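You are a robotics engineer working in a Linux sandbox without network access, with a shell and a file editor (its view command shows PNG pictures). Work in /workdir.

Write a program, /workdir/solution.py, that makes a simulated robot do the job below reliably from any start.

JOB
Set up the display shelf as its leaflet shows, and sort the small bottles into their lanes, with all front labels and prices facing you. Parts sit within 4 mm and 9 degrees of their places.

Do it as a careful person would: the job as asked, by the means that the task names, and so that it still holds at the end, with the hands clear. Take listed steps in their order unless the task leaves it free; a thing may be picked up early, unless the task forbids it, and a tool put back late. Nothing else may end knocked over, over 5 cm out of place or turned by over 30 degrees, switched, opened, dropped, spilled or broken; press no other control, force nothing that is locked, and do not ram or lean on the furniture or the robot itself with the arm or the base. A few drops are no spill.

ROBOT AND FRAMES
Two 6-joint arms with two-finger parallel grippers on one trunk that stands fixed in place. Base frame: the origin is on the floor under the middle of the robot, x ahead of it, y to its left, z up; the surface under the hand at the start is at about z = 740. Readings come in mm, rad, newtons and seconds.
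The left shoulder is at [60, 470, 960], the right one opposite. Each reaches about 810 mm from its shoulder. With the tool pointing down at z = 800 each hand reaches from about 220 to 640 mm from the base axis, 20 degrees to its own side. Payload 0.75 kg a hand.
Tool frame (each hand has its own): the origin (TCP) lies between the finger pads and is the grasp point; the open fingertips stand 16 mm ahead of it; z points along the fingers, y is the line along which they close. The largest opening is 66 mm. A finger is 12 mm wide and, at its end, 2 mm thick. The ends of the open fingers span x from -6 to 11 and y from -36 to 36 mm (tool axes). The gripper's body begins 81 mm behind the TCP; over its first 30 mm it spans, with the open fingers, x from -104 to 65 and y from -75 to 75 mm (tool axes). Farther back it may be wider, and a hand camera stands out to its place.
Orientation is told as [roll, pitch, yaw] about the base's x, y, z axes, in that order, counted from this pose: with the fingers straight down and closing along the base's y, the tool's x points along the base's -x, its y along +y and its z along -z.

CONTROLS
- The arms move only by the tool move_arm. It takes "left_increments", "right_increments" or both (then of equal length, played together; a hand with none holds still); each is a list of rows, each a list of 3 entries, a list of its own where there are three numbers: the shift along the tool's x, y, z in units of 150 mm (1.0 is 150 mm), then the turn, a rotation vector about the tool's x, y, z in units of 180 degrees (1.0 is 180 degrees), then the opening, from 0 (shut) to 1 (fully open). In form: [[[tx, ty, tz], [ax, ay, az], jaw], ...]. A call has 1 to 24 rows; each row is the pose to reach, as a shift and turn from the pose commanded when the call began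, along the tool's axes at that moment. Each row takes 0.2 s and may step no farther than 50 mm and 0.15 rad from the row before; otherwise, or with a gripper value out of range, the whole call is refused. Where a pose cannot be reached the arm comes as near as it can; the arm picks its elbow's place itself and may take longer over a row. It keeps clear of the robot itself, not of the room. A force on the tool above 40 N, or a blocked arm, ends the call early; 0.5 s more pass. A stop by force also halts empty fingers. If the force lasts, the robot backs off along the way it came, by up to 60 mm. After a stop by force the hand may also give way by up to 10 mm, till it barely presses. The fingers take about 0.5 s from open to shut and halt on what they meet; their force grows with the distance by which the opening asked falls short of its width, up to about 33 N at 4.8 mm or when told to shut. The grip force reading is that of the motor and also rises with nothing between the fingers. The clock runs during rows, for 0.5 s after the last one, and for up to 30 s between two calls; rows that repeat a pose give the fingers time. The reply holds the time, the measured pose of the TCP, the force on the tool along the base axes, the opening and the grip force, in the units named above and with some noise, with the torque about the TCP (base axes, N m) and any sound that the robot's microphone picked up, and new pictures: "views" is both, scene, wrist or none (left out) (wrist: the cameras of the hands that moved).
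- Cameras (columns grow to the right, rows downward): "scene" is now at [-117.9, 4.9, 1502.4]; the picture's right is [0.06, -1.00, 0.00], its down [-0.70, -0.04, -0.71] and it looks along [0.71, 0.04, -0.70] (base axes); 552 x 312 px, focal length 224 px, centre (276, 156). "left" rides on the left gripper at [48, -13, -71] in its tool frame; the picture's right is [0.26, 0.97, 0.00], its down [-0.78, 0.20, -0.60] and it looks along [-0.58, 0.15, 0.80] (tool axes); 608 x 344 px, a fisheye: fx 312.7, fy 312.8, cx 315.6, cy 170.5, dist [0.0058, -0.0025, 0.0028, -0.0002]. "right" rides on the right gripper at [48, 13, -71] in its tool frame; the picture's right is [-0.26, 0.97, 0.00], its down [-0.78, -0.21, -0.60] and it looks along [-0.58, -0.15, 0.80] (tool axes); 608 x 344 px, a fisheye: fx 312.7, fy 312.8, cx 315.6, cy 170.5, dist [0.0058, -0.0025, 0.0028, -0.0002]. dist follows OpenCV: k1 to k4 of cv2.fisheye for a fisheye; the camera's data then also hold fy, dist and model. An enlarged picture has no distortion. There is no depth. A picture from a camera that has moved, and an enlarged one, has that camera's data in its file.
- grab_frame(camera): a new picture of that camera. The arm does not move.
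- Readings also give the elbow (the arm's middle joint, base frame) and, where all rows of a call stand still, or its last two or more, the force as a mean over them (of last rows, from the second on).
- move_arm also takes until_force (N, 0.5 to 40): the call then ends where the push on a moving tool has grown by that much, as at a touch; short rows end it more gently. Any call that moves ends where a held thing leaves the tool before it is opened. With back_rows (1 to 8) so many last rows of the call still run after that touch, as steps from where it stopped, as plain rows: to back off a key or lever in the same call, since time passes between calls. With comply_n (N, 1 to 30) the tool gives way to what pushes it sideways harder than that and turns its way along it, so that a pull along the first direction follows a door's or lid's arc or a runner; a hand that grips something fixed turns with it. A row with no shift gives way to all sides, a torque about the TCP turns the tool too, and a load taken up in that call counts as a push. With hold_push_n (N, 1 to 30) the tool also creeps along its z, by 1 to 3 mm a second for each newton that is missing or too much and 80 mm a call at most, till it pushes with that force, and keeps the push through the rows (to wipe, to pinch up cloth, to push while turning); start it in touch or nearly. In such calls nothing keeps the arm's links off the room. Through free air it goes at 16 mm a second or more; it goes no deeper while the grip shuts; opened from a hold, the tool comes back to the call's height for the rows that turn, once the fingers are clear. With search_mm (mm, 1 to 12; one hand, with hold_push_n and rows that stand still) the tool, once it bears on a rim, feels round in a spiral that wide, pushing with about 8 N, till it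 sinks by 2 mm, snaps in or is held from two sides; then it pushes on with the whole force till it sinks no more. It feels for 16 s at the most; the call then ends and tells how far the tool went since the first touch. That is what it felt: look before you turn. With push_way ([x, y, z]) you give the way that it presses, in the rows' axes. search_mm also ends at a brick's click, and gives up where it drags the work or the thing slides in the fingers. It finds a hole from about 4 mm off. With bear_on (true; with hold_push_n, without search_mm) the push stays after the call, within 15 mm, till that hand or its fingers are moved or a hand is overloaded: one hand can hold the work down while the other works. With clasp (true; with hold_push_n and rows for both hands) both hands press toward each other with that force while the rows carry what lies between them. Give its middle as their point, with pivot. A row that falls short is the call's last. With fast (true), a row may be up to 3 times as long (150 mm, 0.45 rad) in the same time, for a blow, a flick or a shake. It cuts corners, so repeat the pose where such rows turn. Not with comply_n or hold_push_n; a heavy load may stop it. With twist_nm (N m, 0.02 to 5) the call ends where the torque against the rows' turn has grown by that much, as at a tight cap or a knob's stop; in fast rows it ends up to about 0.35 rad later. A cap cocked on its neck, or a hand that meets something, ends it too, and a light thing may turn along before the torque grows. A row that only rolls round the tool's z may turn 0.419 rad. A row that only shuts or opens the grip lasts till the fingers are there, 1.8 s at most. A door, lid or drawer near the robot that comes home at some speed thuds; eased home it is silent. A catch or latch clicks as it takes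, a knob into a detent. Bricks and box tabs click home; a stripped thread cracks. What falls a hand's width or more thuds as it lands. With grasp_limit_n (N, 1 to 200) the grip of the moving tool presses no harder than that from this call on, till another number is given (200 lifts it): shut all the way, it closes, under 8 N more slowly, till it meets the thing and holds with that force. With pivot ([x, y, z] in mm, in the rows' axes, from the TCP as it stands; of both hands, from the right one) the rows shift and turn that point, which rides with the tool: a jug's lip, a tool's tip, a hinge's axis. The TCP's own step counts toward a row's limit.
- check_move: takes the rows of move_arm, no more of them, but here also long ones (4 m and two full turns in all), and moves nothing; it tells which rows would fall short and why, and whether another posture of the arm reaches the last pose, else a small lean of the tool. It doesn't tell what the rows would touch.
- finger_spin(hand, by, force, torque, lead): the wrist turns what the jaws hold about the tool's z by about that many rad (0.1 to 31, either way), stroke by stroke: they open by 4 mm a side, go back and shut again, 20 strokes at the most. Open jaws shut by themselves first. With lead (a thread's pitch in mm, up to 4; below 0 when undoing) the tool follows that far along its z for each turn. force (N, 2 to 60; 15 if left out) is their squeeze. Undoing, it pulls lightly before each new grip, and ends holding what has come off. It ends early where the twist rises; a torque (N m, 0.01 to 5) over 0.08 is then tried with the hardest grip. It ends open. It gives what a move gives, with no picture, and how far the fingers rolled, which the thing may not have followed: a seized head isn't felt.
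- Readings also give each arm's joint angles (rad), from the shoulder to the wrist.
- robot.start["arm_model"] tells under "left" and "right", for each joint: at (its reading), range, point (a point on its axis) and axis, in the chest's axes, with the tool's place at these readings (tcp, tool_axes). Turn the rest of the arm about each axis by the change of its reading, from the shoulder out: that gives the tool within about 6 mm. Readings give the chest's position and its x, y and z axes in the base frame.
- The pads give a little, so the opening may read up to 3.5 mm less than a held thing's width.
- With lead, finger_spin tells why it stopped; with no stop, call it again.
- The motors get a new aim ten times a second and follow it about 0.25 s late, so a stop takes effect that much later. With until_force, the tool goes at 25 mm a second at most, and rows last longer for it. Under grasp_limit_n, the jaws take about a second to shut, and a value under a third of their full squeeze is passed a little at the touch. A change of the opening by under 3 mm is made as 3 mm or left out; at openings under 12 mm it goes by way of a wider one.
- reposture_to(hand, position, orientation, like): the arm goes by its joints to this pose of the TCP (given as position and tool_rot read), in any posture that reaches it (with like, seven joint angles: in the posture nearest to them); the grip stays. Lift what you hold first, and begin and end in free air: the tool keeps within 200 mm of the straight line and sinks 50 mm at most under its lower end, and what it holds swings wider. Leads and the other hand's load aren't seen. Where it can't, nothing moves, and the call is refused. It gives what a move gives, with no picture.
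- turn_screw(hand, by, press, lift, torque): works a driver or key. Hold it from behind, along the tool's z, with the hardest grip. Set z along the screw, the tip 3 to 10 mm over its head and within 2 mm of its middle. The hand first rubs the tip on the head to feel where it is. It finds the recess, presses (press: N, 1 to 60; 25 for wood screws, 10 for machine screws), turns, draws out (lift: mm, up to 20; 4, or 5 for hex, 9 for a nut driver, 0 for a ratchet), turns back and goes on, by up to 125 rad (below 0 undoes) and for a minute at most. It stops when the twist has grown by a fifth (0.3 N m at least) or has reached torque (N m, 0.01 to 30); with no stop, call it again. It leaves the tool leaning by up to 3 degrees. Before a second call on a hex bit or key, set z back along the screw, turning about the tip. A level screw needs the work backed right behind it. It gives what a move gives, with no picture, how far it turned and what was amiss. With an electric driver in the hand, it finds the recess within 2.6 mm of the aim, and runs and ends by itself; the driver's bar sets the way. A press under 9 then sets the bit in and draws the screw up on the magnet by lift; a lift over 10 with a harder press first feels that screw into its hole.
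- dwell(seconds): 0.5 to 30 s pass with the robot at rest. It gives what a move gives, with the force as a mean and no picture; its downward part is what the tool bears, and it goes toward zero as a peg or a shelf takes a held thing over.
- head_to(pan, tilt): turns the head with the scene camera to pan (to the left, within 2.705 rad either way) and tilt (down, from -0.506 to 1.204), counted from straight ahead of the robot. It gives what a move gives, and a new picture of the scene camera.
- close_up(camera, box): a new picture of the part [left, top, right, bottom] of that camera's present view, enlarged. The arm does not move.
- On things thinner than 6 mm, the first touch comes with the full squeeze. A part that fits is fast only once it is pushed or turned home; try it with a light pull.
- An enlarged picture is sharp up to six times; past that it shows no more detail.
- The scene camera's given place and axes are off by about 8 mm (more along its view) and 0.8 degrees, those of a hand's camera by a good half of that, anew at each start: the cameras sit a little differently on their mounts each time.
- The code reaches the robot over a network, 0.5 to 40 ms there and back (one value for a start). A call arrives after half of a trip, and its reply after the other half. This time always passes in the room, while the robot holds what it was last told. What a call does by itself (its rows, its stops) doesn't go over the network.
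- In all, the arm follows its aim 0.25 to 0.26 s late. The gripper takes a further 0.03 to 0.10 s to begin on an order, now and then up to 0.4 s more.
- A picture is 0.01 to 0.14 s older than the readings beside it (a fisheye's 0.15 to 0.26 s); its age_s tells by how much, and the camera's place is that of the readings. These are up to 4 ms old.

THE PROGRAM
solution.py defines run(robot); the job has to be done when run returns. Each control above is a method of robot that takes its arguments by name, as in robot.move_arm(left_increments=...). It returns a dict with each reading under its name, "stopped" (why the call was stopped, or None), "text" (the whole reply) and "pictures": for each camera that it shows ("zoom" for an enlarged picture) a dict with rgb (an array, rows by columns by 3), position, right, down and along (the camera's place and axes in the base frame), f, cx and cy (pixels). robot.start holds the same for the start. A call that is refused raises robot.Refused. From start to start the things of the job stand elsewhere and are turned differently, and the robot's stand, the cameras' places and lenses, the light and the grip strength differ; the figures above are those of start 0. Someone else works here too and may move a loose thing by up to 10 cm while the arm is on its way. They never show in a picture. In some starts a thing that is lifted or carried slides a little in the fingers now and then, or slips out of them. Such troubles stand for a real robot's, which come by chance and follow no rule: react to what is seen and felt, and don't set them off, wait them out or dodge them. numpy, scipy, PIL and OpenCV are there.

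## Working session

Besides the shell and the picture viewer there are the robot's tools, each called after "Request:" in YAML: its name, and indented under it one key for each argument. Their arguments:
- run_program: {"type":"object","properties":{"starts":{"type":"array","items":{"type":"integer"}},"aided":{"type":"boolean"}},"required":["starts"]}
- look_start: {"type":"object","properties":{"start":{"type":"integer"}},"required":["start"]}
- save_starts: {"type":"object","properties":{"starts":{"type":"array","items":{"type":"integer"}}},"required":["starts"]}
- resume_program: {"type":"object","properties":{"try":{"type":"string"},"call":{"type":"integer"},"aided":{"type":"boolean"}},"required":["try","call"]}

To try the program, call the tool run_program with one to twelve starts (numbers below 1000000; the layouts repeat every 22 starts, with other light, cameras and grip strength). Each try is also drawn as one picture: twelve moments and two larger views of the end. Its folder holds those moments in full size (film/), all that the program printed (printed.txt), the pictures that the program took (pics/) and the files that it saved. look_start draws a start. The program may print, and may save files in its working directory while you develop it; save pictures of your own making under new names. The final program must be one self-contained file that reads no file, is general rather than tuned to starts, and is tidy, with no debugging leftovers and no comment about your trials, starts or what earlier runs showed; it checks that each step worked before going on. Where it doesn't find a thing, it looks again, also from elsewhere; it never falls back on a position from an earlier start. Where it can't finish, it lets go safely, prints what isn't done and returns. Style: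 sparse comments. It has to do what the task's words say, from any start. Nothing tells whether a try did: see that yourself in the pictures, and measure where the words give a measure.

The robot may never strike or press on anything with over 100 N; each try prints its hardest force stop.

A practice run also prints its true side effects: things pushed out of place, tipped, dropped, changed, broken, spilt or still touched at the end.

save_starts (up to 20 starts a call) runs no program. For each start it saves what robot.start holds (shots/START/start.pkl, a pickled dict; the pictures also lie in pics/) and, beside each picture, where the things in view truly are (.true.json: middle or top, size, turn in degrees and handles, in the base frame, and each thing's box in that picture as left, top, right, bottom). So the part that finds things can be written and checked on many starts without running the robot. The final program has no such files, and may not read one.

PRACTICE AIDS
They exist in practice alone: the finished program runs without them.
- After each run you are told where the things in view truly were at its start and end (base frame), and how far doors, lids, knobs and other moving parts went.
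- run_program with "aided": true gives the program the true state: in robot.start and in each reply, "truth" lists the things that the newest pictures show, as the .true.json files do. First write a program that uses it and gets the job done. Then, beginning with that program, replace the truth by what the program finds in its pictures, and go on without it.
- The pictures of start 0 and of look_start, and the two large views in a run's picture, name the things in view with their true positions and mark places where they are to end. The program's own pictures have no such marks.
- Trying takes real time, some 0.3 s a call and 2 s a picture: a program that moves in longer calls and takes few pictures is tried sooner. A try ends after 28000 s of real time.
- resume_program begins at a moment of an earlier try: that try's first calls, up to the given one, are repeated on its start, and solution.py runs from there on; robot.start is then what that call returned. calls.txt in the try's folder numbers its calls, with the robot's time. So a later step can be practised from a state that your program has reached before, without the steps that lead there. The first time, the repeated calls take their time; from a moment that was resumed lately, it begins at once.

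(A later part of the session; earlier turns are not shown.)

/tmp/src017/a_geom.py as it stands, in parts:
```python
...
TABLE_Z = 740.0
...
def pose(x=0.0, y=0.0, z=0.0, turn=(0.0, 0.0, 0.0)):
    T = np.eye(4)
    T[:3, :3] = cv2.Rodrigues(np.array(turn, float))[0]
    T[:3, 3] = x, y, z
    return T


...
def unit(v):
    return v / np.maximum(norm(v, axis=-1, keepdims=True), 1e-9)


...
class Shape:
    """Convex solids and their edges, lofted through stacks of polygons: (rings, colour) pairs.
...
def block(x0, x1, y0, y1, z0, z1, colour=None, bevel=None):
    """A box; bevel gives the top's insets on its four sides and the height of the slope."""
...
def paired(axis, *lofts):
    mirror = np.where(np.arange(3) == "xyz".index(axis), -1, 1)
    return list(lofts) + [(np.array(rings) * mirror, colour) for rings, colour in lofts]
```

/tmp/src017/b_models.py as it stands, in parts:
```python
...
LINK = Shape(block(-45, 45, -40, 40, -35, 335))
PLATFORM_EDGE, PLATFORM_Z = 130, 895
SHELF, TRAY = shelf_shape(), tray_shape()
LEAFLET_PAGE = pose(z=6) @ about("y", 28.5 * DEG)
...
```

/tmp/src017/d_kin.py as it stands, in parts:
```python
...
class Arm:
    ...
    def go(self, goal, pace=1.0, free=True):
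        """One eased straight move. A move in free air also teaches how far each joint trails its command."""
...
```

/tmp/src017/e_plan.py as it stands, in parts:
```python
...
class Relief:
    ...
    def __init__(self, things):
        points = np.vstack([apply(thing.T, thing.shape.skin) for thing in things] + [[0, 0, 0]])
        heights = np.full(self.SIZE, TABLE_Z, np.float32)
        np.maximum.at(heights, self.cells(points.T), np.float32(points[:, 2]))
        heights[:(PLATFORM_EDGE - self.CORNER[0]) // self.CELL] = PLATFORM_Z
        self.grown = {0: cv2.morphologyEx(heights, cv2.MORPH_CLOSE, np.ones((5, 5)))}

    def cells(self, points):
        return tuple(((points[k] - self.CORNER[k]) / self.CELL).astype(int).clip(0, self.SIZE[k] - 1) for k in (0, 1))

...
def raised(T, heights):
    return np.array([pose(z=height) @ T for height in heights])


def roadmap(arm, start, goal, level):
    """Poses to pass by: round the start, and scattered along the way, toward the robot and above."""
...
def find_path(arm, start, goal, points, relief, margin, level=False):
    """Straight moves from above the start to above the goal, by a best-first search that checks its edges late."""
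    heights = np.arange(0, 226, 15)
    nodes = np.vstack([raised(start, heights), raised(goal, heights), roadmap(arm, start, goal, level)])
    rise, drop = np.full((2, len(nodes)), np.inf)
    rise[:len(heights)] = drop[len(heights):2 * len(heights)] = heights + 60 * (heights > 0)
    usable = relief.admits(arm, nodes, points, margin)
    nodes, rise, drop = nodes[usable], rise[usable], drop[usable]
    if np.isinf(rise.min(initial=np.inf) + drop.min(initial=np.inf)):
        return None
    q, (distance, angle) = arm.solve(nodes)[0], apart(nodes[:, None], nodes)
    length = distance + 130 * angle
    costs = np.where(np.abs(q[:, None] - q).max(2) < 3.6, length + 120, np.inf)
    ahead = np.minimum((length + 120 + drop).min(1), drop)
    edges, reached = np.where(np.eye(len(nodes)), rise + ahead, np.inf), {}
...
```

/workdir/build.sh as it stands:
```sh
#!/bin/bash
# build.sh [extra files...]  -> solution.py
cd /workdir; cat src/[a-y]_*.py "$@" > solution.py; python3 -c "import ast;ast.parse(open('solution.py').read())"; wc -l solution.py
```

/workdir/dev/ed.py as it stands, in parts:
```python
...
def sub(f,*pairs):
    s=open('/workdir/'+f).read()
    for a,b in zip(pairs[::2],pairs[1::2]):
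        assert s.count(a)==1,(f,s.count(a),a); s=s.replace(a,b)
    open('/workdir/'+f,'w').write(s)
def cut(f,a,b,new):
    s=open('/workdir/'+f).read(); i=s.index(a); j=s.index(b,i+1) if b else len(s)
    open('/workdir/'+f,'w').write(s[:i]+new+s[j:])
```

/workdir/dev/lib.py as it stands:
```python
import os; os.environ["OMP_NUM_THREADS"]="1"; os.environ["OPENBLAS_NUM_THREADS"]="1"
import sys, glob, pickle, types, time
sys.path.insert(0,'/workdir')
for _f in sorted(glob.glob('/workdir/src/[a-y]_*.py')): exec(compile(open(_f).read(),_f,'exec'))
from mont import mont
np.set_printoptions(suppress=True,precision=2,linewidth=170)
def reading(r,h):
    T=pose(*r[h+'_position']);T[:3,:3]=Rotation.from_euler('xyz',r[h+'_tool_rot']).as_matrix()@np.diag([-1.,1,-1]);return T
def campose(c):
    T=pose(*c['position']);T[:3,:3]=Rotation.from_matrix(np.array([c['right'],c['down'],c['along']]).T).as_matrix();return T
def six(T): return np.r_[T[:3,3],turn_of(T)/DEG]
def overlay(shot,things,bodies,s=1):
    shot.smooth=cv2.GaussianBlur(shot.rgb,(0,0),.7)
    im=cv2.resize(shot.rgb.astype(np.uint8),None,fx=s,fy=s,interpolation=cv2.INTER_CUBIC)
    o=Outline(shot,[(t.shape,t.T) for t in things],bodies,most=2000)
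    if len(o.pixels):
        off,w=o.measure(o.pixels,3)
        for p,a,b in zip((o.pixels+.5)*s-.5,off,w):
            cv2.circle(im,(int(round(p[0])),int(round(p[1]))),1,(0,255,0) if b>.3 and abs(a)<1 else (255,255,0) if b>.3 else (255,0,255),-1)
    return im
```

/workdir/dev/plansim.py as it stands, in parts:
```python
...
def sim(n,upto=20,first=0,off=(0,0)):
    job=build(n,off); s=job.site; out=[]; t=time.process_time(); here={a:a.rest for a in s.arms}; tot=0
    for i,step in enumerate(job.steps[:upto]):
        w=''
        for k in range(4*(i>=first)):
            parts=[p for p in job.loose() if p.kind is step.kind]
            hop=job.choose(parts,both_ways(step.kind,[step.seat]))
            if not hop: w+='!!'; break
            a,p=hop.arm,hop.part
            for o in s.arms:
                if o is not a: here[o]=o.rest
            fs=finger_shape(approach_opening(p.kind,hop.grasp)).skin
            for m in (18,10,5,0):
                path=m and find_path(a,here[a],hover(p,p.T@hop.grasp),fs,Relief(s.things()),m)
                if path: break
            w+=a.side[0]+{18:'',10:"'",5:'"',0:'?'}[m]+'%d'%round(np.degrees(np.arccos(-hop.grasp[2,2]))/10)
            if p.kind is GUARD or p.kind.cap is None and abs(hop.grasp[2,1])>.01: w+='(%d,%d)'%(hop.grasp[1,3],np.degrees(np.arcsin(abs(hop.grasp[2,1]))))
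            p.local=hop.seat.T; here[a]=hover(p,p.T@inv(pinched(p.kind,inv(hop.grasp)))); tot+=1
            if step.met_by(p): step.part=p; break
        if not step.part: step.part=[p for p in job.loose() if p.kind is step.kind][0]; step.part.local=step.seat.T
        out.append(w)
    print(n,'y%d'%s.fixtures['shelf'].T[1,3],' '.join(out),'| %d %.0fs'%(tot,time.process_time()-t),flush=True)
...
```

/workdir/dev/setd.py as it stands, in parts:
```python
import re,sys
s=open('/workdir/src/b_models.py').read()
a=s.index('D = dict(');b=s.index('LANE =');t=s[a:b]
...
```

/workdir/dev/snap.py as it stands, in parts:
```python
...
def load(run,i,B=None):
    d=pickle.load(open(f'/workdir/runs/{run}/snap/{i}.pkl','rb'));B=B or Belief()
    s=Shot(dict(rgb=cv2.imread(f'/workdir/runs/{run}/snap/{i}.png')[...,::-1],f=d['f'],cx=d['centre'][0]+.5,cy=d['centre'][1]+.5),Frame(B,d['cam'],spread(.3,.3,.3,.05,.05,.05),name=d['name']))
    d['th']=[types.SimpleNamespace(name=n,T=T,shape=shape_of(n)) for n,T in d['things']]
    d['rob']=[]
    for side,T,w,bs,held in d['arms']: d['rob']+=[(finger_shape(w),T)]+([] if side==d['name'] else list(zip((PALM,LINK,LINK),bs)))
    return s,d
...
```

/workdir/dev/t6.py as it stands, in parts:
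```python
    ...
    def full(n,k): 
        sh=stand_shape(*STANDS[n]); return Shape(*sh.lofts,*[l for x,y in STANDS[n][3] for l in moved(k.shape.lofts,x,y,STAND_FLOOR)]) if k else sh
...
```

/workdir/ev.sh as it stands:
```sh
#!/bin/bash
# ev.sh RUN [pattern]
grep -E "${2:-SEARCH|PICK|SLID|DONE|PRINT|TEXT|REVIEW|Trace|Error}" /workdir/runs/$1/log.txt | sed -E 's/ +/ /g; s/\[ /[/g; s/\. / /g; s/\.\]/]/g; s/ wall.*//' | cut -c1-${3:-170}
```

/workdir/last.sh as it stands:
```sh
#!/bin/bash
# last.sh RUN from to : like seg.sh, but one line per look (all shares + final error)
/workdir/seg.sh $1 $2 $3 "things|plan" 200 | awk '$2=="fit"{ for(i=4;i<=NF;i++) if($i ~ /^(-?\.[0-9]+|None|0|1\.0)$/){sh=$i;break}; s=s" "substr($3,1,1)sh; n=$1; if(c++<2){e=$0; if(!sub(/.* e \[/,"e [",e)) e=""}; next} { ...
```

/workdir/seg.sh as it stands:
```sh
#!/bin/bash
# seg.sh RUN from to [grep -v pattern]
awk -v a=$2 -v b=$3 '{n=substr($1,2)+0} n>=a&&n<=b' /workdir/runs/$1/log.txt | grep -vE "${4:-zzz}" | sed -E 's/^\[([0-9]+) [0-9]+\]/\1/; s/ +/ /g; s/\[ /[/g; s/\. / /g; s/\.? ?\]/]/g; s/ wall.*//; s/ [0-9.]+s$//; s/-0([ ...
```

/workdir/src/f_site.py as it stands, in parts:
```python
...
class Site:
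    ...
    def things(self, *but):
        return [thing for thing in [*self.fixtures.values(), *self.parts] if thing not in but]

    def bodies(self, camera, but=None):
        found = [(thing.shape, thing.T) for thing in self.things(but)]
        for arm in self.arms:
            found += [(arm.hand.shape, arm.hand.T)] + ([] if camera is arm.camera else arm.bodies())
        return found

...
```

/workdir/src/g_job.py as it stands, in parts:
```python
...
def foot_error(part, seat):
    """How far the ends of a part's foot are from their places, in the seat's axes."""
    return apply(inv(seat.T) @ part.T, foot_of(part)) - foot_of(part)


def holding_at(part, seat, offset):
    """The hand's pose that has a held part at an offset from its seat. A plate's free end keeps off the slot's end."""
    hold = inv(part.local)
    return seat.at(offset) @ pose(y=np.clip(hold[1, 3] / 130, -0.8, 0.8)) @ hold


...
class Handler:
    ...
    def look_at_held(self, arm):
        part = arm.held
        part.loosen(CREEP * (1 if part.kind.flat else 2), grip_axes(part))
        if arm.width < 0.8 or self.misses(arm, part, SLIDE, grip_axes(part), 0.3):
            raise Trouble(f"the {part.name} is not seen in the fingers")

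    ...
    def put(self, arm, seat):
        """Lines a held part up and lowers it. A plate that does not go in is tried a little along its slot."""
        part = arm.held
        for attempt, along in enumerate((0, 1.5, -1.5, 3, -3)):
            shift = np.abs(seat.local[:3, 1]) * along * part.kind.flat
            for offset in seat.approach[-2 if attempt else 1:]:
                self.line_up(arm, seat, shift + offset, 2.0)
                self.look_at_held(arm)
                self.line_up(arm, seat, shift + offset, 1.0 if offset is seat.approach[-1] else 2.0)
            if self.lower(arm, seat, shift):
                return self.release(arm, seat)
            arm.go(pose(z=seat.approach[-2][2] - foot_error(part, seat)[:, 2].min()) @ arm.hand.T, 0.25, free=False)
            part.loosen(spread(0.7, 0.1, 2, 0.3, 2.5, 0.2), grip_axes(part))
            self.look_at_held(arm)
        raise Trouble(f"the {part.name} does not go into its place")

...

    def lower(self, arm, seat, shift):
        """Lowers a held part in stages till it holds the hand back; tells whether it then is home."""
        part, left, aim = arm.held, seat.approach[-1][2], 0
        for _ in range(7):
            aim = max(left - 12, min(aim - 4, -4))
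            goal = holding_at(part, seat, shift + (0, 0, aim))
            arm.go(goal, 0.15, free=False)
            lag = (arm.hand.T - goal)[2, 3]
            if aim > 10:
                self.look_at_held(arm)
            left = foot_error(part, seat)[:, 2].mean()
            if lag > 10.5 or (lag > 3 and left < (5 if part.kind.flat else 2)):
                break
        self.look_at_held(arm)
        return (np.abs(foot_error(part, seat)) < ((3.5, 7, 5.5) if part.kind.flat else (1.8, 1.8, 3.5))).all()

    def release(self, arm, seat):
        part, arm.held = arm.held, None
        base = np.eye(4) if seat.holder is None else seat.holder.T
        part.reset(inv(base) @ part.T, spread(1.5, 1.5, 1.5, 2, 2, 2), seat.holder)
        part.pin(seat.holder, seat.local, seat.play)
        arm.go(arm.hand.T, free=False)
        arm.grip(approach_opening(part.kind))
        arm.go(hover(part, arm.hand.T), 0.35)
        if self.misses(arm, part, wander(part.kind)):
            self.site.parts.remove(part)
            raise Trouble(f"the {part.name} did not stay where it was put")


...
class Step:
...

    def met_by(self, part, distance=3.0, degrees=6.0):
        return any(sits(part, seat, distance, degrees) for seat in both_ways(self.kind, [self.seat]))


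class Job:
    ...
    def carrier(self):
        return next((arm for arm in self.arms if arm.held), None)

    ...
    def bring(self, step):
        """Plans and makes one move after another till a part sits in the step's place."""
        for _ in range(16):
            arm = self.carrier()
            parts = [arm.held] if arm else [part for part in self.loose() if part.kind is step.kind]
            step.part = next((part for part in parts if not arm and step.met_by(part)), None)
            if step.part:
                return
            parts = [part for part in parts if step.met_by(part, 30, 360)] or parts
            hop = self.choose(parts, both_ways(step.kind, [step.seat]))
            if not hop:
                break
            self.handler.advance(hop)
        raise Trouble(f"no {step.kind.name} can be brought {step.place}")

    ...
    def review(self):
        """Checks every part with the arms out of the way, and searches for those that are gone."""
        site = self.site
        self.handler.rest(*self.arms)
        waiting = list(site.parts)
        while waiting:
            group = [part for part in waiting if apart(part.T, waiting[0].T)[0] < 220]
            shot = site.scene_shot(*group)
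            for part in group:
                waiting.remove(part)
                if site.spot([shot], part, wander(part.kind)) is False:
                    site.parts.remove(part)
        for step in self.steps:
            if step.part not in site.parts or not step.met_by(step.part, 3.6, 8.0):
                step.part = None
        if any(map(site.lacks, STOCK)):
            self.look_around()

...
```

```bash
cd /workdir/dev && python3 - <<'EOF'
from ed import *
cut('src/g_job.py', "    def lower(self, arm, seat, shift):", "    def release(self, arm, seat):", '''    def lower(self, arm, seat, shift):
        """Lowers a held part in stages till it holds the hand back; gives how far it then is off its seat."""
        part, left, aim = arm.held, seat.approach[-1][2], 0
        for _ in range(7):
            aim = max(left - 12, aim - 4 if aim < 0 else -4)
            goal = holding_at(part, seat, shift + (0, 0, aim))
            arm.go(goal, 0.15, free=False)
            lag = (arm.hand.T - goal)[2, 3]
            if aim > 10:
                self.look_at_held(arm)
            left = foot_error(part, seat)[:, 2].mean()
            if lag > 10.5 or (lag > 3 and left < 2):
                break
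        self.look_at_held(arm)
        error = foot_error(part, seat)
        return np.r_[np.abs(error[:, :2]).max(0), max(left, *error[:, 2])]

''')
sub('src/g_job.py', '''            if self.lower(arm, seat, shift):
''', '''            if (self.lower(arm, seat, shift) < allowed + 0.4 * attempt).all():
''', '''        part = arm.held
        for attempt, along in''', '''        part = arm.held
        allowed = np.array((3.5, 7, 3.5) if part.kind.flat else (1.8, 1.8, 3.5) if seat.holder else (9, 9, 4.5))
        for attempt, along in''',
'''    def met_by(self, part, distance=3.0, degrees=6.0):''', '''    def met_by(self, part, distance, degrees):''',
'''        for _ in range(16):
            arm = self.carrier()
''', '''        for moves in range(16):
            arm, allowed = self.carrier(), 3.5 if step.kind.flat else min(2.1 + 0.1 * moves, 3.2)
''', "if not arm and step.met_by(part))", "if not arm and step.met_by(part, allowed, 6))",
"step.met_by(step.part, 3.6, 8.0)", "step.met_by(step.part, 3.9 if step.kind.flat else 3.3, 7.5)")
sub('src/b_models.py', "PLATFORM_EDGE, PLATFORM_Z = 130, 895\n", "PLATFORM = Shape(block(-200, 194, -760, 760, TABLE_Z, 832), *paired(\"y\", block(-10, 130, 400, 540, 832, 940)))\n")
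sub('src/e_plan.py', '''        heights[:(PLATFORM_EDGE - self.CORNER[0]) // self.CELL] = PLATFORM_Z
''', '''        for box in PLATFORM.boxes:
            rows, columns = self.cells(box.T)
            heights[rows.min():rows.max(), columns.min():columns.max()] = box[:, 2].max()
''', '''    heights = np.arange(0, 226, 15)
    nodes = np.vstack([raised(start, heights), raised(goal, heights), roadmap(arm, start, goal, level)])
    rise, drop = np.full((2, len(nodes)), np.inf)
    rise[:len(heights)] = drop[len(heights):2 * len(heights)] = heights + 60 * (heights > 0)
''', '''    heights, back = np.arange(0, 226, 15), 0.35 * unit((arm.shoulder - start)[:2, 3])
    slanted = [pose(*back * height, height) @ start for height in heights[2:7]]
    nodes = np.vstack([raised(start, heights), raised(goal, heights), roadmap(arm, start, goal, level), slanted])
    rise, drop = np.full((2, len(nodes)), np.inf)
    rise[:len(heights)] = drop[len(heights):2 * len(heights)] = heights + 60 * (heights > 0)
    if arm.held:
        rise[-len(slanted):] = heights[2:7] + 800
''')
sub('src/f_site.py', "found = [(thing.shape, thing.T) for thing in self.things(but)]", "found = [(thing.shape, thing.T) for thing in self.things(but)] + [(PLATFORM, np.eye(4))]")
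sub('dev/plansim.py', "step.met_by(p)", "step.met_by(p,3,6)")
sub('dev/snap.py', "d['rob']=[]", "d['rob']=[(PLATFORM,np.eye(4))]")
EOF
timeout 575 bash ps.sh "20" | cut -c1-150 | sed 's/  */ /g'
```

```text
0 y64 l5(57,2) l2 l2 l2(139,14) r2l2 r3 r2 r2 l2 r2l5 l1l4 l4 r6 r2l3 l5 l5 r4r5 r5 r4 l2r3 | 26 30s
1 y61 l4(57,2) l1 l1 l3(112,12) r1l2 r2 r2 r2 l2 l2 r0l4 l3 r5 r3l1 l4 l4 r4l2 r5 r3 l3 | 24 22s
2 y156 l1 l1 l0 l2(33,6) l4 l2 r4 r2 l2 l1 r5l2 l1 r3l1 r7 l3 l1 r5l1 r6 r5 l1 | 23 20s
3 y-32 r6(-54,5) l3 l2 r3(-112,8) r2 r0 r2 r1 l2 l1l4 r0l4 r5 l3 r2 l5 l5 r5 r4 r1 l1r1 | 23 26s
4 y62 l3 l2 l0 l2(111,2) r0l2 r2 r0 r2 l2 l1 r2l4 l3 r5 r3l1 l5 l3 r3l2 r5 r3 l3 | 24 25s
5 y117 l1 l1 l0 l2(33,12) r0l1 l2 r2 r0 l2 l1 r0l4 l2 r7 r3l1 l4 l3 r4l2 r5 r5 l3 | 24 26s
6 y96 l2 l2 l2 l3(28,12) r0l2 l2(23,6) r1 r0 l2 l2 r1l3 l3 r6 r3l1 l4 l2 r3l3 r5 r4 l3 | 24 21s
7 y66 l2 l2 l0 l3(112,5) r2l2 r2 r0 r0 l2 l2 r0l4 l3 r5 r3l1 l4 l5 r3l2 r5 r3 l1r3 | 25 18s
8 y0 l2r5 l3 l1(2,9) l2(111,14) r4 r1 r0 r2 l2 l1l4 r2l4 r5 l3 r3l3 l5 l5 r3r2 r3 r1 l1r1 | 26 24s
9 y63 l4(57,2) l2 l0 l2(111,12) r0l2 r2 r0 r2 l2 l1l4 r0l4 l3 r5 r3l1 l4 l5 r3l2 r5 r3 l3r3 | 26 23s
10 y39 l4(57,2) l1 l1 l2(111,8) r4 r2 r1 r2 l2 l2 r1l4 l4 r5 r1l3 l5 l3 r3r3 r5 r3 l1r1 | 24 23s
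11 y98 l2 l1 l1 l2(111,8) r0l1 r3 r2 r2 l2 l2 r2l4 l3 r6 r1l1 l4 l2 r4l2 r5 r4 l3 | 24 22s
12 y64 l3 l2 l2 l3(111,18) r0l2 r3 r2 r2 l2 r1l3 l3l3 l3 r6 r2l3 l5 l5 r4l4 r5 r4 l1r3 | 26 20s
13 y44 l3 l2 l1 l2(111,8) r4 r2 r0 r2 l2 l1l4 r0l4 r6 l3 r3l3 l5 l5 r3r3 r5 r3 l3r1 | 25 25s
14 y55 l4(57,2) l2 l1 l3(112,2) r4 r2 r2 r2 l2 l2 r0l4 l4 r5 r3l1 l4 l3 r4r3 r5 r3 l1r3 | 24 20s
15 y115 l2 l2 l1 l2(111,12) r2l2 l4(19,2) r2 r2 l2 r0l3 l1 l3 r3l1 r7 l4 l5 r4l3 r7 r5 l3 | 24 22s
16 y53 l2 l1 l1 l2(111,14) r4 r2 r0 r0 l2 l2 r0l3 l3 r5 r3l1 l4 l5 r3l3 r5 r3 l4 | 23 17s
17 y12 l5(57,2) l2 l2 l2(111,14) r3(-6,9) r2 r2 r0 l2 l1l4 r0l4 r5 l3 r1l3 l5 l5 r3r2 r3 r3 l3r1 | 25 20s
18 y113 l2 l2 l1 l2(111,14) r2l2 l4 r2 r2 l2 r2l5 l2l4l3 l3 r2l3 r7 l4 l5 r5l2 r6 r5 l1r3 | 27 18s
19 y55 l3 l2 l1 l2(111,12) r4(-19,5) r2 r2 r1(-22,6) l2 l2 r0l4 l4 r5 r3l1 l4 l4 r3l3 r5 r3 l1r3 | 24 20s
20 y59 l4(57,2) l2 l1 l2(111,5) r4 r2 r0 r0 l2 l2 r0l4 l4 r5 r3l1 l4 l4 r3l3 r5 r3 l1r3 | 24 24s
21 y3 l2r5 l2 l2 l2(111,12) r4 r2 r2 r0 l2 l2l4 r2l4 r5 l3 r1l3 l5 l5 r2r2 r3 r1 l3r1 | 26 19s
```

```bash
cd /workdir; ./build.sh dev/debug.py; cp -r src /tmp/src018; cat > sum.sh <<'EOF'
#!/bin/bash
cd /workdir; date; rm -rf runs/$1*/pics; for r in runs/$1*; do b=$(basename $r); echo "== $b picks $(grep -c PICK $r/log.txt) puts $(grep -c ' put' $r/log.txt)"; ./ev.sh $b "SEARCH|SLID|PRINT (Tr|St|No)|TEXT|REVIEW|Trace|Error" 200 | sed 's/ shelf \[.*//'; done
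EOF
chmod +x sum.sh
```

```text
1976 solution.py
```

Request:
run_program:
  starts: [135,139,141,142,153,145]
  aided: true

```text
start 135: the program ran to its end; ended at 1161 s after 984 calls; force stops 0; side effects: none; picture: runs/018_start135/film.png
truly, at the start (base frame, mm): lane divider middle [336.0, 259.0, 775.0], turned -92.0 degrees; lane divider middle [370.0, 258.0, 775.0], turned -92.0 degrees; lane divider middle [404.0, 256.0, 775.0], turned -92.0 degrees; front guard middle [637.0, -8.0, 768.0], turned -93.0 degrees; toilet cleaner ticket middle [349.0, -389.0, 771.0], turned -105.0 degrees; bathroom cleaner ticket middle [328.0, -284.0, 771.0], turned -105.0 degrees; bleach ticket middle [303.0, -377.0, 771.0], turned -105.0 degrees; floor cleaner ticket middle [374.0, -297.0, 771.0], turned -105.0 degrees; small bleach bottle middle [520.0, 421.0, 837.0], turned 53.0 degrees; small toilet cleaner bottle middle [523.0, 335.0, 829.0], turned -79.0 degrees; small floor cleaner bottle middle [527.0, 245.0, 829.0], turned 85.0 degrees; small bathroom cleaner bottle middle [598.0, 425.0, 829.0], turned -101.0 degrees; small toilet cleaner bottle middle [602.0, 336.0, 829.0], turned 108.0 degrees; small bleach bottle middle [605.0, 249.0, 837.0], turned -157.0 degrees; small bathroom cleaner bottle middle [532.0, -282.0, 829.0], turned 96.0 degrees; small floor cleaner bottle middle [532.0, -370.0, 829.0], turned -100.0 degrees
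truly, at the end (base frame, mm): lane divider middle [496.0, -113.0, 783.0], turned -180.0 degrees; lane divider middle [495.0, -35.0, 783.0], turned 0.0 degrees; lane divider middle [496.0, 43.0, 783.0], turned 180.0 degrees; front guard middle [408.0, -35.0, 776.0], turned -90.0 degrees; toilet cleaner ticket middle [383.0, 83.0, 779.0], turned -90.0 degrees; bathroom cleaner ticket middle [383.0, 5.0, 779.0], turned -90.0 degrees; bleach ticket middle [383.0, -74.0, 779.0], turned -90.0 degrees; floor cleaner ticket middle [383.0, -152.0, 779.0], turned -90.0 degrees; small bleach bottle middle [495.0, -74.0, 849.0], turned -89.0 degrees; small toilet cleaner bottle middle [542.0, 83.0, 841.0], turned -88.0 degrees; small floor cleaner bottle middle [446.0, -152.0, 842.0], turned -90.0 degrees; small bathroom cleaner bottle middle [494.0, 2.0, 841.0], turned -90.0 degrees; small toilet cleaner bottle middle [494.0, 81.0, 841.0], turned -91.0 degrees; small bleach bottle middle [448.0, -75.0, 849.0], turned -90.0 degrees; small bathroom cleaner bottle middle [445.0, 2.0, 841.0], turned -90.0 degrees; small floor cleaner bottle middle [544.0, -151.0, 842.0], turned -89.0 degrees
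The display is set up.

start 139: the program ran to its end; ended at 1209 s after 1043 calls; force stops 0; side effects: none; picture: runs/018_start139/film.png
truly, at the start (base frame, mm): lane divider middle [386.0, 389.0, 775.0], turned -96.0 degrees; lane divider middle [420.0, 385.0, 775.0], turned -96.0 degrees; lane divider middle [454.0, 381.0, 775.0], turned -96.0 degrees; front guard middle [641.0, 57.0, 768.0], turned -86.0 degrees; toilet cleaner ticket middle [358.0, -310.0, 771.0], turned -115.0 degrees; bathroom cleaner ticket middle [355.0, -203.0, 771.0], turned -115.0 degrees; bleach ticket middle [315.0, -290.0, 771.0], turned -115.0 degrees; floor cleaner ticket middle [398.0, -223.0, 771.0], turned -115.0 degrees; small bleach bottle middle [541.0, 516.0, 837.0], turned 56.0 degrees; small toilet cleaner bottle middle [550.0, 429.0, 829.0], turned -76.0 degrees; small floor cleaner bottle middle [559.0, 340.0, 829.0], turned 88.0 degrees; small bathroom cleaner bottle middle [619.0, 523.0, 829.0], turned -98.0 degrees; small toilet cleaner bottle middle [628.0, 435.0, 829.0], turned 111.0 degrees; small bleach bottle middle [636.0, 348.0, 837.0], turned -154.0 degrees; small bathroom cleaner bottle middle [539.0, -180.0, 829.0], turned 96.0 degrees; small floor cleaner bottle middle [539.0, -268.0, 829.0], turned -100.0 degrees
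truly, at the end (base frame, mm): lane divider middle [494.0, 143.0, 783.0], turned 180.0 degrees; lane divider middle [496.0, -13.0, 783.0], turned 180.0 degrees; lane divider middle [494.0, 65.0, 783.0], turned 180.0 degrees; front guard middle [408.0, 65.0, 776.0], turned -90.0 degrees; toilet cleaner ticket middle [384.0, 181.0, 779.0], turned -90.0 degrees; bathroom cleaner ticket middle [383.0, 105.0, 779.0], turned -90.0 degrees; bleach ticket middle [383.0, 26.0, 779.0], turned -90.0 degrees; floor cleaner ticket middle [383.0, -51.0, 779.0], turned -90.0 degrees; small bleach bottle middle [543.0, 25.0, 849.0], turned -89.0 degrees; small toilet cleaner bottle middle [543.0, 182.0, 841.0], turned -87.0 degrees; small floor cleaner bottle middle [448.0, -51.0, 842.0], turned -89.0 degrees; small bathroom cleaner bottle middle [542.0, 104.0, 841.0], turned -90.0 degrees; small toilet cleaner bottle middle [495.0, 182.0, 841.0], turned -88.0 degrees; small bleach bottle middle [495.0, 24.0, 849.0], turned -88.0 degrees; small bathroom cleaner bottle middle [448.0, 104.0, 841.0], turned -91.0 degrees; small floor cleaner bottle middle [544.0, -50.0, 842.0], turned -89.0 degrees
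The display is set up.

start 141: the program ran to its end; ended at 1699 s after 1515 calls; force stops 0; side effects: none; picture: runs/018_start141/film.png
truly, at the start (base frame, mm): lane divider middle [299.0, 365.0, 775.0], turned -77.0 degrees; lane divider middle [332.0, 373.0, 775.0], turned -77.0 degrees; lane divider middle [365.0, 381.0, 775.0], turned -77.0 degrees; front guard middle [652.0, 99.0, 768.0], turned -92.0 degrees; toilet cleaner ticket middle [435.0, -320.0, 771.0], turned -86.0 degrees; bathroom cleaner ticket middle [381.0, -227.0, 771.0], turned -86.0 degrees; bleach ticket middle [387.0, -323.0, 771.0], turned -86.0 degrees; floor cleaner ticket middle [429.0, -224.0, 771.0], turned -86.0 degrees; small bleach bottle middle [557.0, 515.0, 837.0], turned 52.0 degrees; small toilet cleaner bottle middle [559.0, 428.0, 829.0], turned -80.0 degrees; small floor cleaner bottle middle [562.0, 339.0, 829.0], turned 84.0 degrees; small bathroom cleaner bottle middle [635.0, 517.0, 829.0], turned -102.0 degrees; small toilet cleaner bottle middle [638.0, 428.0, 829.0], turned 107.0 degrees; small bleach bottle middle [640.0, 341.0, 837.0], turned -158.0 degrees; small bathroom cleaner bottle middle [553.0, -181.0, 829.0], turned 95.0 degrees; small floor cleaner bottle middle [551.0, -269.0, 829.0], turned -101.0 degrees
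truly, at the end (base frame, mm): lane divider middle [496.0, 142.0, 783.0], turned 0.0 degrees; lane divider middle [495.0, 64.0, 783.0], turned 180.0 degrees; lane divider middle [494.0, -13.0, 783.0], turned 0.0 degrees; front guard middle [408.0, 66.0, 776.0], turned -90.0 degrees; toilet cleaner ticket middle [383.0, 181.0, 779.0], turned -90.0 degrees; bathroom cleaner ticket middle [384.0, 104.0, 779.0], turned -90.0 degrees; bleach ticket middle [383.0, 26.0, 779.0], turned -90.0 degrees; floor cleaner ticket middle [384.0, -52.0, 779.0], turned -90.0 degrees; small bleach bottle middle [544.0, 26.0, 849.0], turned -88.0 degrees; small toilet cleaner bottle middle [543.0, 182.0, 841.0], turned -87.0 degrees; small floor cleaner bottle middle [448.0, -51.0, 842.0], turned -89.0 degrees; small bathroom cleaner bottle middle [543.0, 103.0, 841.0], turned -89.0 degrees; small toilet cleaner bottle middle [494.0, 181.0, 841.0], turned -91.0 degrees; small bleach bottle middle [496.0, 24.0, 849.0], turned -90.0 degrees; small bathroom cleaner bottle middle [448.0, 104.0, 841.0], turned -91.0 degrees; small floor cleaner bottle middle [543.0, -50.0, 842.0], turned -90.0 degrees
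The display is set up.

start 142: the program ran to its end; ended at 1339 s after 1108 calls; force stops 0; side effects: none; picture: runs/018_start142/film.png
truly, at the start (base frame, mm): lane divider middle [283.0, 365.0, 775.0], turned -71.0 degrees; lane divider middle [315.0, 376.0, 775.0], turned -71.0 degrees; lane divider middle [347.0, 386.0, 775.0], turned -71.0 degrees; front guard middle [638.0, 66.0, 768.0], turned -88.0 degrees; toilet cleaner ticket middle [329.0, -249.0, 771.0], turned -91.0 degrees; bathroom cleaner ticket middle [283.0, -152.0, 771.0], turned -91.0 degrees; bleach ticket middle [281.0, -248.0, 771.0], turned -91.0 degrees; floor cleaner ticket middle [331.0, -153.0, 771.0], turned -91.0 degrees; small bleach bottle middle [518.0, 481.0, 837.0], turned 51.0 degrees; small toilet cleaner bottle middle [519.0, 394.0, 829.0], turned -81.0 degrees; small floor cleaner bottle middle [521.0, 304.0, 829.0], turned 83.0 degrees; small bathroom cleaner bottle middle [596.0, 482.0, 829.0], turned -103.0 degrees; small toilet cleaner bottle middle [598.0, 393.0, 829.0], turned 106.0 degrees; small bleach bottle middle [599.0, 306.0, 837.0], turned -159.0 degrees; small bathroom cleaner bottle middle [539.0, -194.0, 829.0], turned 94.0 degrees; small floor cleaner bottle middle [536.0, -282.0, 829.0], turned -102.0 degrees
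truly, at the end (base frame, mm): lane divider middle [496.0, 142.0, 783.0], turned -180.0 degrees; lane divider middle [496.0, 65.0, 783.0], turned 180.0 degrees; lane divider middle [494.0, -13.0, 783.0], turned -180.0 degrees; front guard middle [409.0, 65.0, 776.0], turned -90.0 degrees; toilet cleaner ticket middle [383.0, 181.0, 779.0], turned -90.0 degrees; bathroom cleaner ticket middle [383.0, 103.0, 779.0], turned -90.0 degrees; bleach ticket middle [383.0, 26.0, 779.0], turned -90.0 degrees; floor cleaner ticket middle [383.0, -52.0, 779.0], turned -90.0 degrees; small bleach bottle middle [496.0, 25.0, 849.0], turned -89.0 degrees; small toilet cleaner bottle middle [542.0, 182.0, 841.0], turned -88.0 degrees; small floor cleaner bottle middle [446.0, -50.0, 842.0], turned -91.0 degrees; small bathroom cleaner bottle middle [541.0, 104.0, 841.0], turned -90.0 degrees; small toilet cleaner bottle middle [494.0, 182.0, 841.0], turned -91.0 degrees; small bleach bottle middle [544.0, 25.0, 849.0], turned -91.0 degrees; small bathroom cleaner bottle middle [448.0, 104.0, 841.0], turned -91.0 degrees; small floor cleaner bottle middle [544.0, -51.0, 842.0], turned -90.0 degrees
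The display is set up.

start 153: the program ran to its end; ended at 1472 s after 1204 calls; force stops 0; side effects: none; picture: runs/018_start153/film.png
truly, at the start (base frame, mm): lane divider middle [376.0, 331.0, 775.0], turned -96.0 degrees; lane divider middle [410.0, 327.0, 775.0], turned -96.0 degrees; lane divider middle [443.0, 324.0, 775.0], turned -96.0 degrees; front guard middle [635.0, 15.0, 768.0], turned -87.0 degrees; toilet cleaner ticket middle [355.0, -322.0, 771.0], turned -101.0 degrees; bathroom cleaner ticket middle [325.0, -219.0, 771.0], turned -101.0 degrees; bleach ticket middle [307.0, -313.0, 771.0], turned -101.0 degrees; floor cleaner ticket middle [373.0, -228.0, 771.0], turned -101.0 degrees; small bleach bottle middle [547.0, 441.0, 837.0], turned 50.0 degrees; small toilet cleaner bottle middle [547.0, 354.0, 829.0], turned -82.0 degrees; small floor cleaner bottle middle [547.0, 265.0, 829.0], turned 82.0 degrees; small bathroom cleaner bottle middle [625.0, 441.0, 829.0], turned -104.0 degrees; small toilet cleaner bottle middle [626.0, 352.0, 829.0], turned 105.0 degrees; small bleach bottle middle [625.0, 265.0, 837.0], turned -160.0 degrees; small bathroom cleaner bottle middle [526.0, -230.0, 829.0], turned 97.0 degrees; small floor cleaner bottle middle [528.0, -318.0, 829.0], turned -99.0 degrees
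truly, at the end (base frame, mm): lane divider middle [496.0, -63.0, 783.0], turned 180.0 degrees; lane divider middle [496.0, 93.0, 783.0], turned 180.0 degrees; lane divider middle [495.0, 15.0, 783.0], turned -180.0 degrees; front guard middle [408.0, 15.0, 776.0], turned -90.0 degrees; toilet cleaner ticket middle [383.0, 132.0, 779.0], turned -90.0 degrees; bathroom cleaner ticket middle [383.0, 54.0, 779.0], turned -90.0 degrees; bleach ticket middle [383.0, -24.0, 779.0], turned -90.0 degrees; floor cleaner ticket middle [383.0, -101.0, 779.0], turned -90.0 degrees; small bleach bottle middle [543.0, -24.0, 849.0], turned -88.0 degrees; small toilet cleaner bottle middle [544.0, 132.0, 841.0], turned -87.0 degrees; small floor cleaner bottle middle [447.0, -102.0, 842.0], turned -90.0 degrees; small bathroom cleaner bottle middle [497.0, 53.0, 841.0], turned -90.0 degrees; small toilet cleaner bottle middle [495.0, 131.0, 841.0], turned -90.0 degrees; small bleach bottle middle [448.0, -25.0, 849.0], turned -87.0 degrees; small bathroom cleaner bottle middle [448.0, 53.0, 841.0], turned -90.0 degrees; small floor cleaner bottle middle [543.0, -104.0, 842.0], turned -91.0 degrees
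The display is set up.

start 145: the program ran to its end; ended at 1219 s after 972 calls; force stops 0; side effects: none; picture: runs/018_start145/film.png
truly, at the start (base frame, mm): lane divider middle [344.0, 363.0, 775.0], turned -107.0 degrees; lane divider middle [376.0, 353.0, 775.0], turned -107.0 degrees; lane divider middle [409.0, 343.0, 775.0], turned -107.0 degrees; front guard middle [639.0, 67.0, 768.0], turned -91.0 degrees; toilet cleaner ticket middle [405.0, -276.0, 771.0], turned -94.0 degrees; bathroom cleaner ticket middle [364.0, -177.0, 771.0], turned -94.0 degrees; bleach ticket middle [357.0, -273.0, 771.0], turned -94.0 degrees; floor cleaner ticket middle [411.0, -180.0, 771.0], turned -94.0 degrees; small bleach bottle middle [564.0, 493.0, 837.0], turned 47.0 degrees; small toilet cleaner bottle middle [559.0, 406.0, 829.0], turned -85.0 degrees; small floor cleaner bottle middle [553.0, 317.0, 829.0], turned 79.0 degrees; small bathroom cleaner bottle middle [642.0, 488.0, 829.0], turned -107.0 degrees; small toilet cleaner bottle middle [637.0, 399.0, 829.0], turned 102.0 degrees; small bleach bottle middle [631.0, 312.0, 837.0], turned -163.0 degrees; small bathroom cleaner bottle middle [519.0, -194.0, 829.0], turned 95.0 degrees; small floor cleaner bottle middle [517.0, -282.0, 829.0], turned -101.0 degrees
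truly, at the end (base frame, mm): lane divider middle [496.0, 143.0, 783.0], turned 0.0 degrees; lane divider middle [494.0, 70.0, 786.0], turned 0.0 degrees; lane divider middle [495.0, -16.0, 785.0], turned 0.0 degrees; front guard middle [408.0, 66.0, 776.0], turned -90.0 degrees; toilet cleaner ticket middle [383.0, 182.0, 779.0], turned -90.0 degrees; bathroom cleaner ticket middle [383.0, 104.0, 779.0], turned -90.0 degrees; bleach ticket middle [383.0, 26.0, 779.0], turned -90.0 degrees; floor cleaner ticket middle [383.0, -52.0, 779.0], turned -90.0 degrees; small bleach bottle middle [575.0, 62.0, 827.0], turned -56.0 degrees; small toilet cleaner bottle middle [542.0, 182.0, 841.0], turned -87.0 degrees; small floor cleaner bottle middle [554.0, 317.0, 829.0], turned 79.0 degrees; small bathroom cleaner bottle middle [494.0, 105.0, 841.0], turned -89.0 degrees; small toilet cleaner bottle middle [494.0, 180.0, 841.0], turned -89.0 degrees; small bleach bottle middle [412.0, 18.0, 819.0], turned -75.0 degrees; small bathroom cleaner bottle middle [447.0, 105.0, 841.0], turned -91.0 degrees; small floor cleaner bottle middle [517.0, -282.0, 829.0], turned -101.0 degrees
Stopped: the bleach does not get in the middle of lane 3.
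Stopped: the right hand has no free way.
Not done: the bleach in the middle of lane 3, the bleach in the front of lane 3, the floor cleaner in the back of lane 4, the floor cleaner in the mid
```

```bash
cd /workdir; ./sum.sh 018 | cut -c1-140
```

```text
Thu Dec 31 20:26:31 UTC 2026
== 018_start135 picks 23 puts 23
[46 11] SEARCH 10011 True 7 set() [0 1 2 3]
[636 763] SLID [-2.2 -4.1 -0.1 -1.6 0.8 -0 ]
[716 862] SLID [0.1 0 0 -0 -0 -3 ]
[984 1160] REVIEW 0.7/0 0.6/0 0.5/0 0.3/0 0.9/1 0.6/0 0.2/0 0.8/0 0.9/1 1.7/2 0.4/3 2.3/1 1.5/0 1.9/0 0.9/4 0.6/2 1.4/1 1.5/0 1.1/0 0.3/1
== 018_start139 picks 26 puts 25
[45 13] SEARCH 10011 True 7 set() [0 1 2 3]
[804 946] SLID [-0 0.1 -0.2 0 0 -3 ]
[1043 1210] REVIEW 0.8/0 0.4/0 0.5/0 0.5/0 0.4/0 0.4/0 0.3/1 0.7/0 0.6/1 1.3/0 1.7/0 0.5/1 0.4/0 1.2/0 1.4/0 1.8/0 1.1/2 2.4/1 2.1/1 1.3/0
== 018_start141 picks 29 puts 30
[46 13] SEARCH 10011 True 7 set() [0 1 2 3]
[186 236] SLID [0.3 0.2 -5.1 0.5 -0 0.1]
[558 639] PRINT Trouble: the toilet cleaner does not go into its place.
[952 1062] SLID [-0.6 4.7 1.4 0.5 -0.5 5.3]
[1145 1292] SLID [-2.1 3.4 -0 1.2 0.7 1.5]
[1453 1622] SLID [-3 -2.9 0.3 -0.9 1 0.2]
[1515 1698] REVIEW 1.6/0 1.0/0 0.8/0 0.6/1 0.9/0 0.3/0 0.1/0 0.2/0 1.8/1 2.0/4 1.9/0 1.7/1 2.5/1 1.1/1 1.3/1 1.5/0 1.1/1 1.6/1 1.5/1 1.0/1
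== 018_start142 picks 28 puts 27
[45 13] SEARCH 10011 True 7 set() [0 1 2 3]
[851 1038] SLID [0 0 -0 0 0 2.9]
[856 1042] SLID [-0.3 0.1 -0 0 0.1 -3.1]
[1092 1319] SLID [2.7 -4 3.8 -1.4 -0.9 -0.2]
[1099 1326] SLID [-4.3 7.5 -2.6 2.4 1.2 -0.2]
[1108 1339] REVIEW 0.1/0 0.5/0 1.0/0 0.7/1 0.5/0 0.4/0 0.3/0 0.3/0 0.4/2 0.6/3 1.2/3 1.0/1 1.2/0 1.1/0 1.0/1 1.8/1 0.6/2 1.2/1 1.5/1 1.8/1
== 018_start145 picks 23 puts 22
[45 11] SEARCH 10011 True 7 set() [0 1 2 3]
[81 108] SLID [0.1 4 -7 8.1 0 -0 ]
[236 293] SLID [-0.4 0.1 -4.7 0.2 0.2 0.2]
[247 305] SLID [0 0.4 4.3 0.8 -0 0 ]
[669 824] PRINT Trouble: the left arm cannot reach its aim.
[742 925] TEXT stopped in row 7 (right hand): the held thing left the tool; the commanded pose is now the measured one ["right joints allow 
[743 925] PRINT Trouble: the right arm stopped: stopped in row 7 (right hand): the held thing left the tool; the commanded pose is now the m
[756 931] SEARCH 10754 True 7 set() [0 1 2 3]
[756 931] REVIEW 2.4/1 1.7/0 0.6/0 0.7/0 2.2/2 0.7/0 0.4/0 0.4/0 0.2/2 1.9/2 1.6/0 0.3/1 1.5/0 None None None None None None None
[820 1013] SLID [-5.3 0.1 -0.1 0 2.1 -0.1]
[878 1086] SLID [-2.7 -3.5 -21.6 -1.2 0.6 0.9]
[891 1104] TEXT stopped in row 8 (left hand): the held thing left the tool; the commanded pose is now the measured one ["left joints allow a
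[892 1105] PRINT Trouble: the left arm stopped: stopped in row 8 (left hand): the held thing left the tool; the commanded pose is now the me
[906 1110] SEARCH 10902 False 7 {'bleach'} [0 1 2 3]
[908 1116] SEARCH 908 False 7 {'bleach'} [0 1 2 3]
[910 1120] SEARCH 910 False 7 {'bleach'} [0 1 2 3]
[912 1124] SEARCH 912 False 7 {'bleach'} [0 1 2 3]
[916 1132] SEARCH 916 False 7 {'bleach'} [0 1 2 3]
[918 1136] SEARCH 918 False 7 {'bleach'} [0 1 2 3]
[920 1140] SEARCH 920 False 7 {'bleach'} [0 1 2 3]
[920 1140] REVIEW 2.3/1 1.6/1 0.6/0 1.8/0 2.4/2 0.5/0 0.4/0 0.4/0 0.2/2 1.9/2 1.5/0 0.2/1 1.9/1 0.5/1 0.2/0 None None None None None
[948 1176] SLID [23.9 25 3.2 8.5 -8.2 0.1]
[964 1196] SLID [17 17.7 1.9 6.2 -5.7 -2.7]
[964 1196] PRINT Trouble: the right arm cannot reach its aim.
[965 1198] PRINT Trouble: no bleach can be brought in the middle of lane 3.
[966 1202] PRINT Trouble: no bleach can be brought in the middle of lane 3.
[967 1204] PRINT Trouble: no bleach can be brought in the middle of lane 3.
[968 1208] PRINT Trouble: no bleach can be brought in the middle of lane 3.
[969 1210] PRINT Trouble: no bleach can be brought in the middle of lane 3.
[970 1214] PRINT Trouble: no bleach can be brought in the middle of lane 3.
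[970 1214] PRINT Stopped: the bleach does not get in the middle of lane 3.
[972 1219] PRINT Stopped: the right hand has no free way.
[972 1219] PRINT Not done: the bleach in the middle of lane 3, the bleach in the front of lane 3, the floor cleaner in the back of lane 4, t
== 018_start153 picks 31 puts 30
[45 11] SEARCH 10011 True 7 set() [0 1 2 3]
[424 550] SLID [-0.2 0.6 -5.5 0.8 0.1 -0 ]
[436 563] SLID [-0.3 -0.6 -5.3 -0.9 0.4 -0.1]
[439 565] SLID [0.3 -0.1 10.1 -0.3 -0.1 0.1]
[449 576] SLID [-0.1 0.7 -4.7 1 0 0 ]
[452 578] SLID [-0 -1.4 -5.6 -1.7 0.3 -0.2]
[455 580] SLID [-0 0.3 10.1 0.2 -0.1 0.2]
[1204 1471] REVIEW 1.3/0 1.2/0 0.9/0 0.5/0 0.6/0 0.5/0 0.8/1 0.5/0 0.3/1 1.3/1 0.5/1 0.9/0 2.6/1 1.0/0 0.5/2 0.1/1 1.7/2 2.0/1 1.7/1 0.4/1
```

```bash
cd /workdir; ./last.sh 018_start145 655 672 120; echo; ./last.sh 018_start145 732 743 120; echo;  ./last.sh 018_start145 868 892 120; grep -h "TEXT" runs/018_start145/log.txt | cut -c1-700; sed -n '742p;891p' runs/018_start145/calls.txt | cut -c1-300; cd dev; rm -f ../m*.png; python3 snap.py 018_start145 0.8 10754r 10902r
```

```text
656 go left [433 516 1020] err [1.7 .4 -2.4] [-.2 .4 -.1] w 51.8 
657 go left [619 492 957] err [.4 -.6 -1.7] [0 0 -.3] w 51.8 
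657 go left [619 492 957] err [.4 -.6 -1.7] [0 0 -.3] w 51.8 
658 go left [619 492 942] err [-.9 -1.7 -.8] [-.4 .2 .4] w 51.8 
660 s.86 l.92 s.87 l.92 e [-15.4 3.7 0] yaw -1 tilt 0/0
661 go left [620 492 942] err [-.6 -.5 -.9] [0 .3 -.1] w 51.8 
662 go left [620 492 906] err [-.4 -.7 -1.1] [0 .1 -.4] w 51.8 
663 grip left 0 28.1 32.9 shift [.4 -1 .3 .2 .3 -.6]
664 go left [620 492 935] err [.5 .5 -4.1] [.1 .3 .3] w 28.1 F[1.9, -.9, -7.1]
666 s.87 l.85 s.86 l.87 e [-14.3 3.6 -.2] yaw 0 tilt 0/1
666 CARRY left bathroom [481 107 757 0 0 0]
667 go left [620 493 1110] err [.6 .8 -.1] [0 -.2 .4] w 28.1 
669 s.82 l.86 s.82 l.86 e [-14.3 4.7 .9] yaw 0 tilt 0/0
669 PRINT Trouble: the left arm cannot reach its aim.
670 grip left 0 28.1 32.7 shift [.2 0 -.1 0 0 0]
670 CARRY left bathroom [290 160 740 0 0 -150]
671 go left [458 329 1066] err [.8 1.1 .1] [-.1 .2 .3] w 28.1 
672 go left [296 165 1021] err [1.1 .9 .8] [.1 -.1 .2] w 28.1 
672 go left [296 165 1021] err [1.1 .9 .8] [.1 -.1 .2] w 28.1 

732 go left [405 238 1004] err [.3 .6 2.6] [0 -.5 -.1] w 52.5 
733 go left [328 389 1043] err [-1.3 -.6 4] [-.6 -.7 -.3] w 52.5 
734 go left [250 540 1080] err [-1.4 .2 1.3] [.3 -.2 .1] w 52.5 
734 go left [250 540 1080] err [-1.4 .2 1.3] [.3 -.2 .1] w 52.5 
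736 go right [508 -191 961] err [.8 -2.7 -2.4] [-.4 .4 -.2] w 52.2 
737 go right [508 -191 946] err [1.2 0 .2] [-.2 -.1 0] w 52.2 
739 s.87 r.67 s.87 r.67 e [-10.7 3.8 -.1] yaw 0 tilt 0/0
740 go right [508 -190 910] err [.5 .2 -.2] [-.2 -.1 -.1] w 52.2 
741 grip right 0 28.5 33.3 shift [-.1 .1 .2 -.1 -.1 -.1]
742 TEXT stopped in row 7 (right hand): the held thing left the tool; the commanded pose is now the measured one ["right
743 PRINT Trouble: the right arm stopped: stopped in row 7 (right hand): the held thing left the tool; the commanded pos

868 go left [530 31 984] err [.1 .2 -1.3] [.1 .1 0] w 50.0 
869 go left [617 319 976] err [-1.3 2.1 -1.7] [.6 -.2 0] w 50.0 
870 go left [617 319 961] err [.3 .2 -.2] [.2 .1 -.3] w 50.0 
872 s.9 l.86 s.9 l.84 e [-13.4 4.2 .5] yaw 1 tilt 0/0
872 label -2 doubt 4
872 label 0 doubt 6
873 go left [617 318 926] err [-.3 -.1 -3.7] [.2 .2 -.1] w 50.0 
874 go left [617 318 926] err [-1 -.5 -1.8] [0 .4 -.2] w 50.0 
875 grip left 0 24.8 33.3 shift [-.2 .2 -.4 -.1 0 0]
876 go left [616 318 955] err [.4 -.6 .6] [-.2 0 -.1] w 24.1 F[2.5, -.4, -7.1]
878 s.28 l.27 s.9 l.83 
878 label 0 doubt 4
878 label 0 doubt 6
878 SLID [-2.7 -3.5 -21.6 -1.2 .6 .9]
878 CARRY left bleach [483 29 757 0 0 0]
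879 go left [617 317 985] err [.5 -.1 1.1] [-.1 -.2 .3] w 24.1 
881 s.87 l.84 s.87 l.84 e [-13.9 4.1 .6] yaw 2 tilt 2/1
881 label 0 doubt 4
881 label 0 doubt 6
882 go left [584 255 1152] err [-1.5 -.3 2.5] [0 -.2 -.3] w 24.1 
884 s.68 l.85 s.67 l.85 e [-14 3.7 .7] yaw 2 tilt 0/1
884 label -2 doubt 4
884 label 0 doubt 6
885 go left [442 93 1205] err [-1.2 1 3.6] [-.6 0 -.1] w 24.1 
887 s.71 l.89 s.71 l.89 e [-12.7 2.7 1.1] yaw 0 tilt 1/1
887 label 0 doubt 4
887 label 0 doubt 6
888 go left [456 18 1093] err [-1.4 -.8 .5] [-.2 .3 -.1] w 24.1 
890 s.85 l.88 s.85 l.87 e [-13.3 3.5 0] yaw 0 tilt 0/0
890 label -1 doubt 4
890 label 0 doubt 6
890 put
891 TEXT stopped in row 8 (left hand): the held thing left the tool; the commanded pose is now the measured one ["left j
892 PRINT Trouble: the left arm stopped: stopped in row 8 (left hand): the held thing left the tool; the commanded pose 
[742 925] TEXT stopped in row 7 (right hand): the held thing left the tool; the commanded pose is now the measured one ["right joints allow a turn about the tool's z of: [4.189, -1.745]", 'stopped in row 7 (right hand): the held thing left the tool; the commanded pose is now the measured one']
[891 1104] TEXT stopped in row 8 (left hand): the held thing left the tool; the commanded pose is now the measured one ["left joints allow a turn about the tool's z of: [4.189, -1.92]", 'heard: thud', 'stopped in row 8 (left hand): the held thing left the tool; the commanded pose is now the measured one']
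742 924.7 s move_arm
891 1103.9 s move_arm
```

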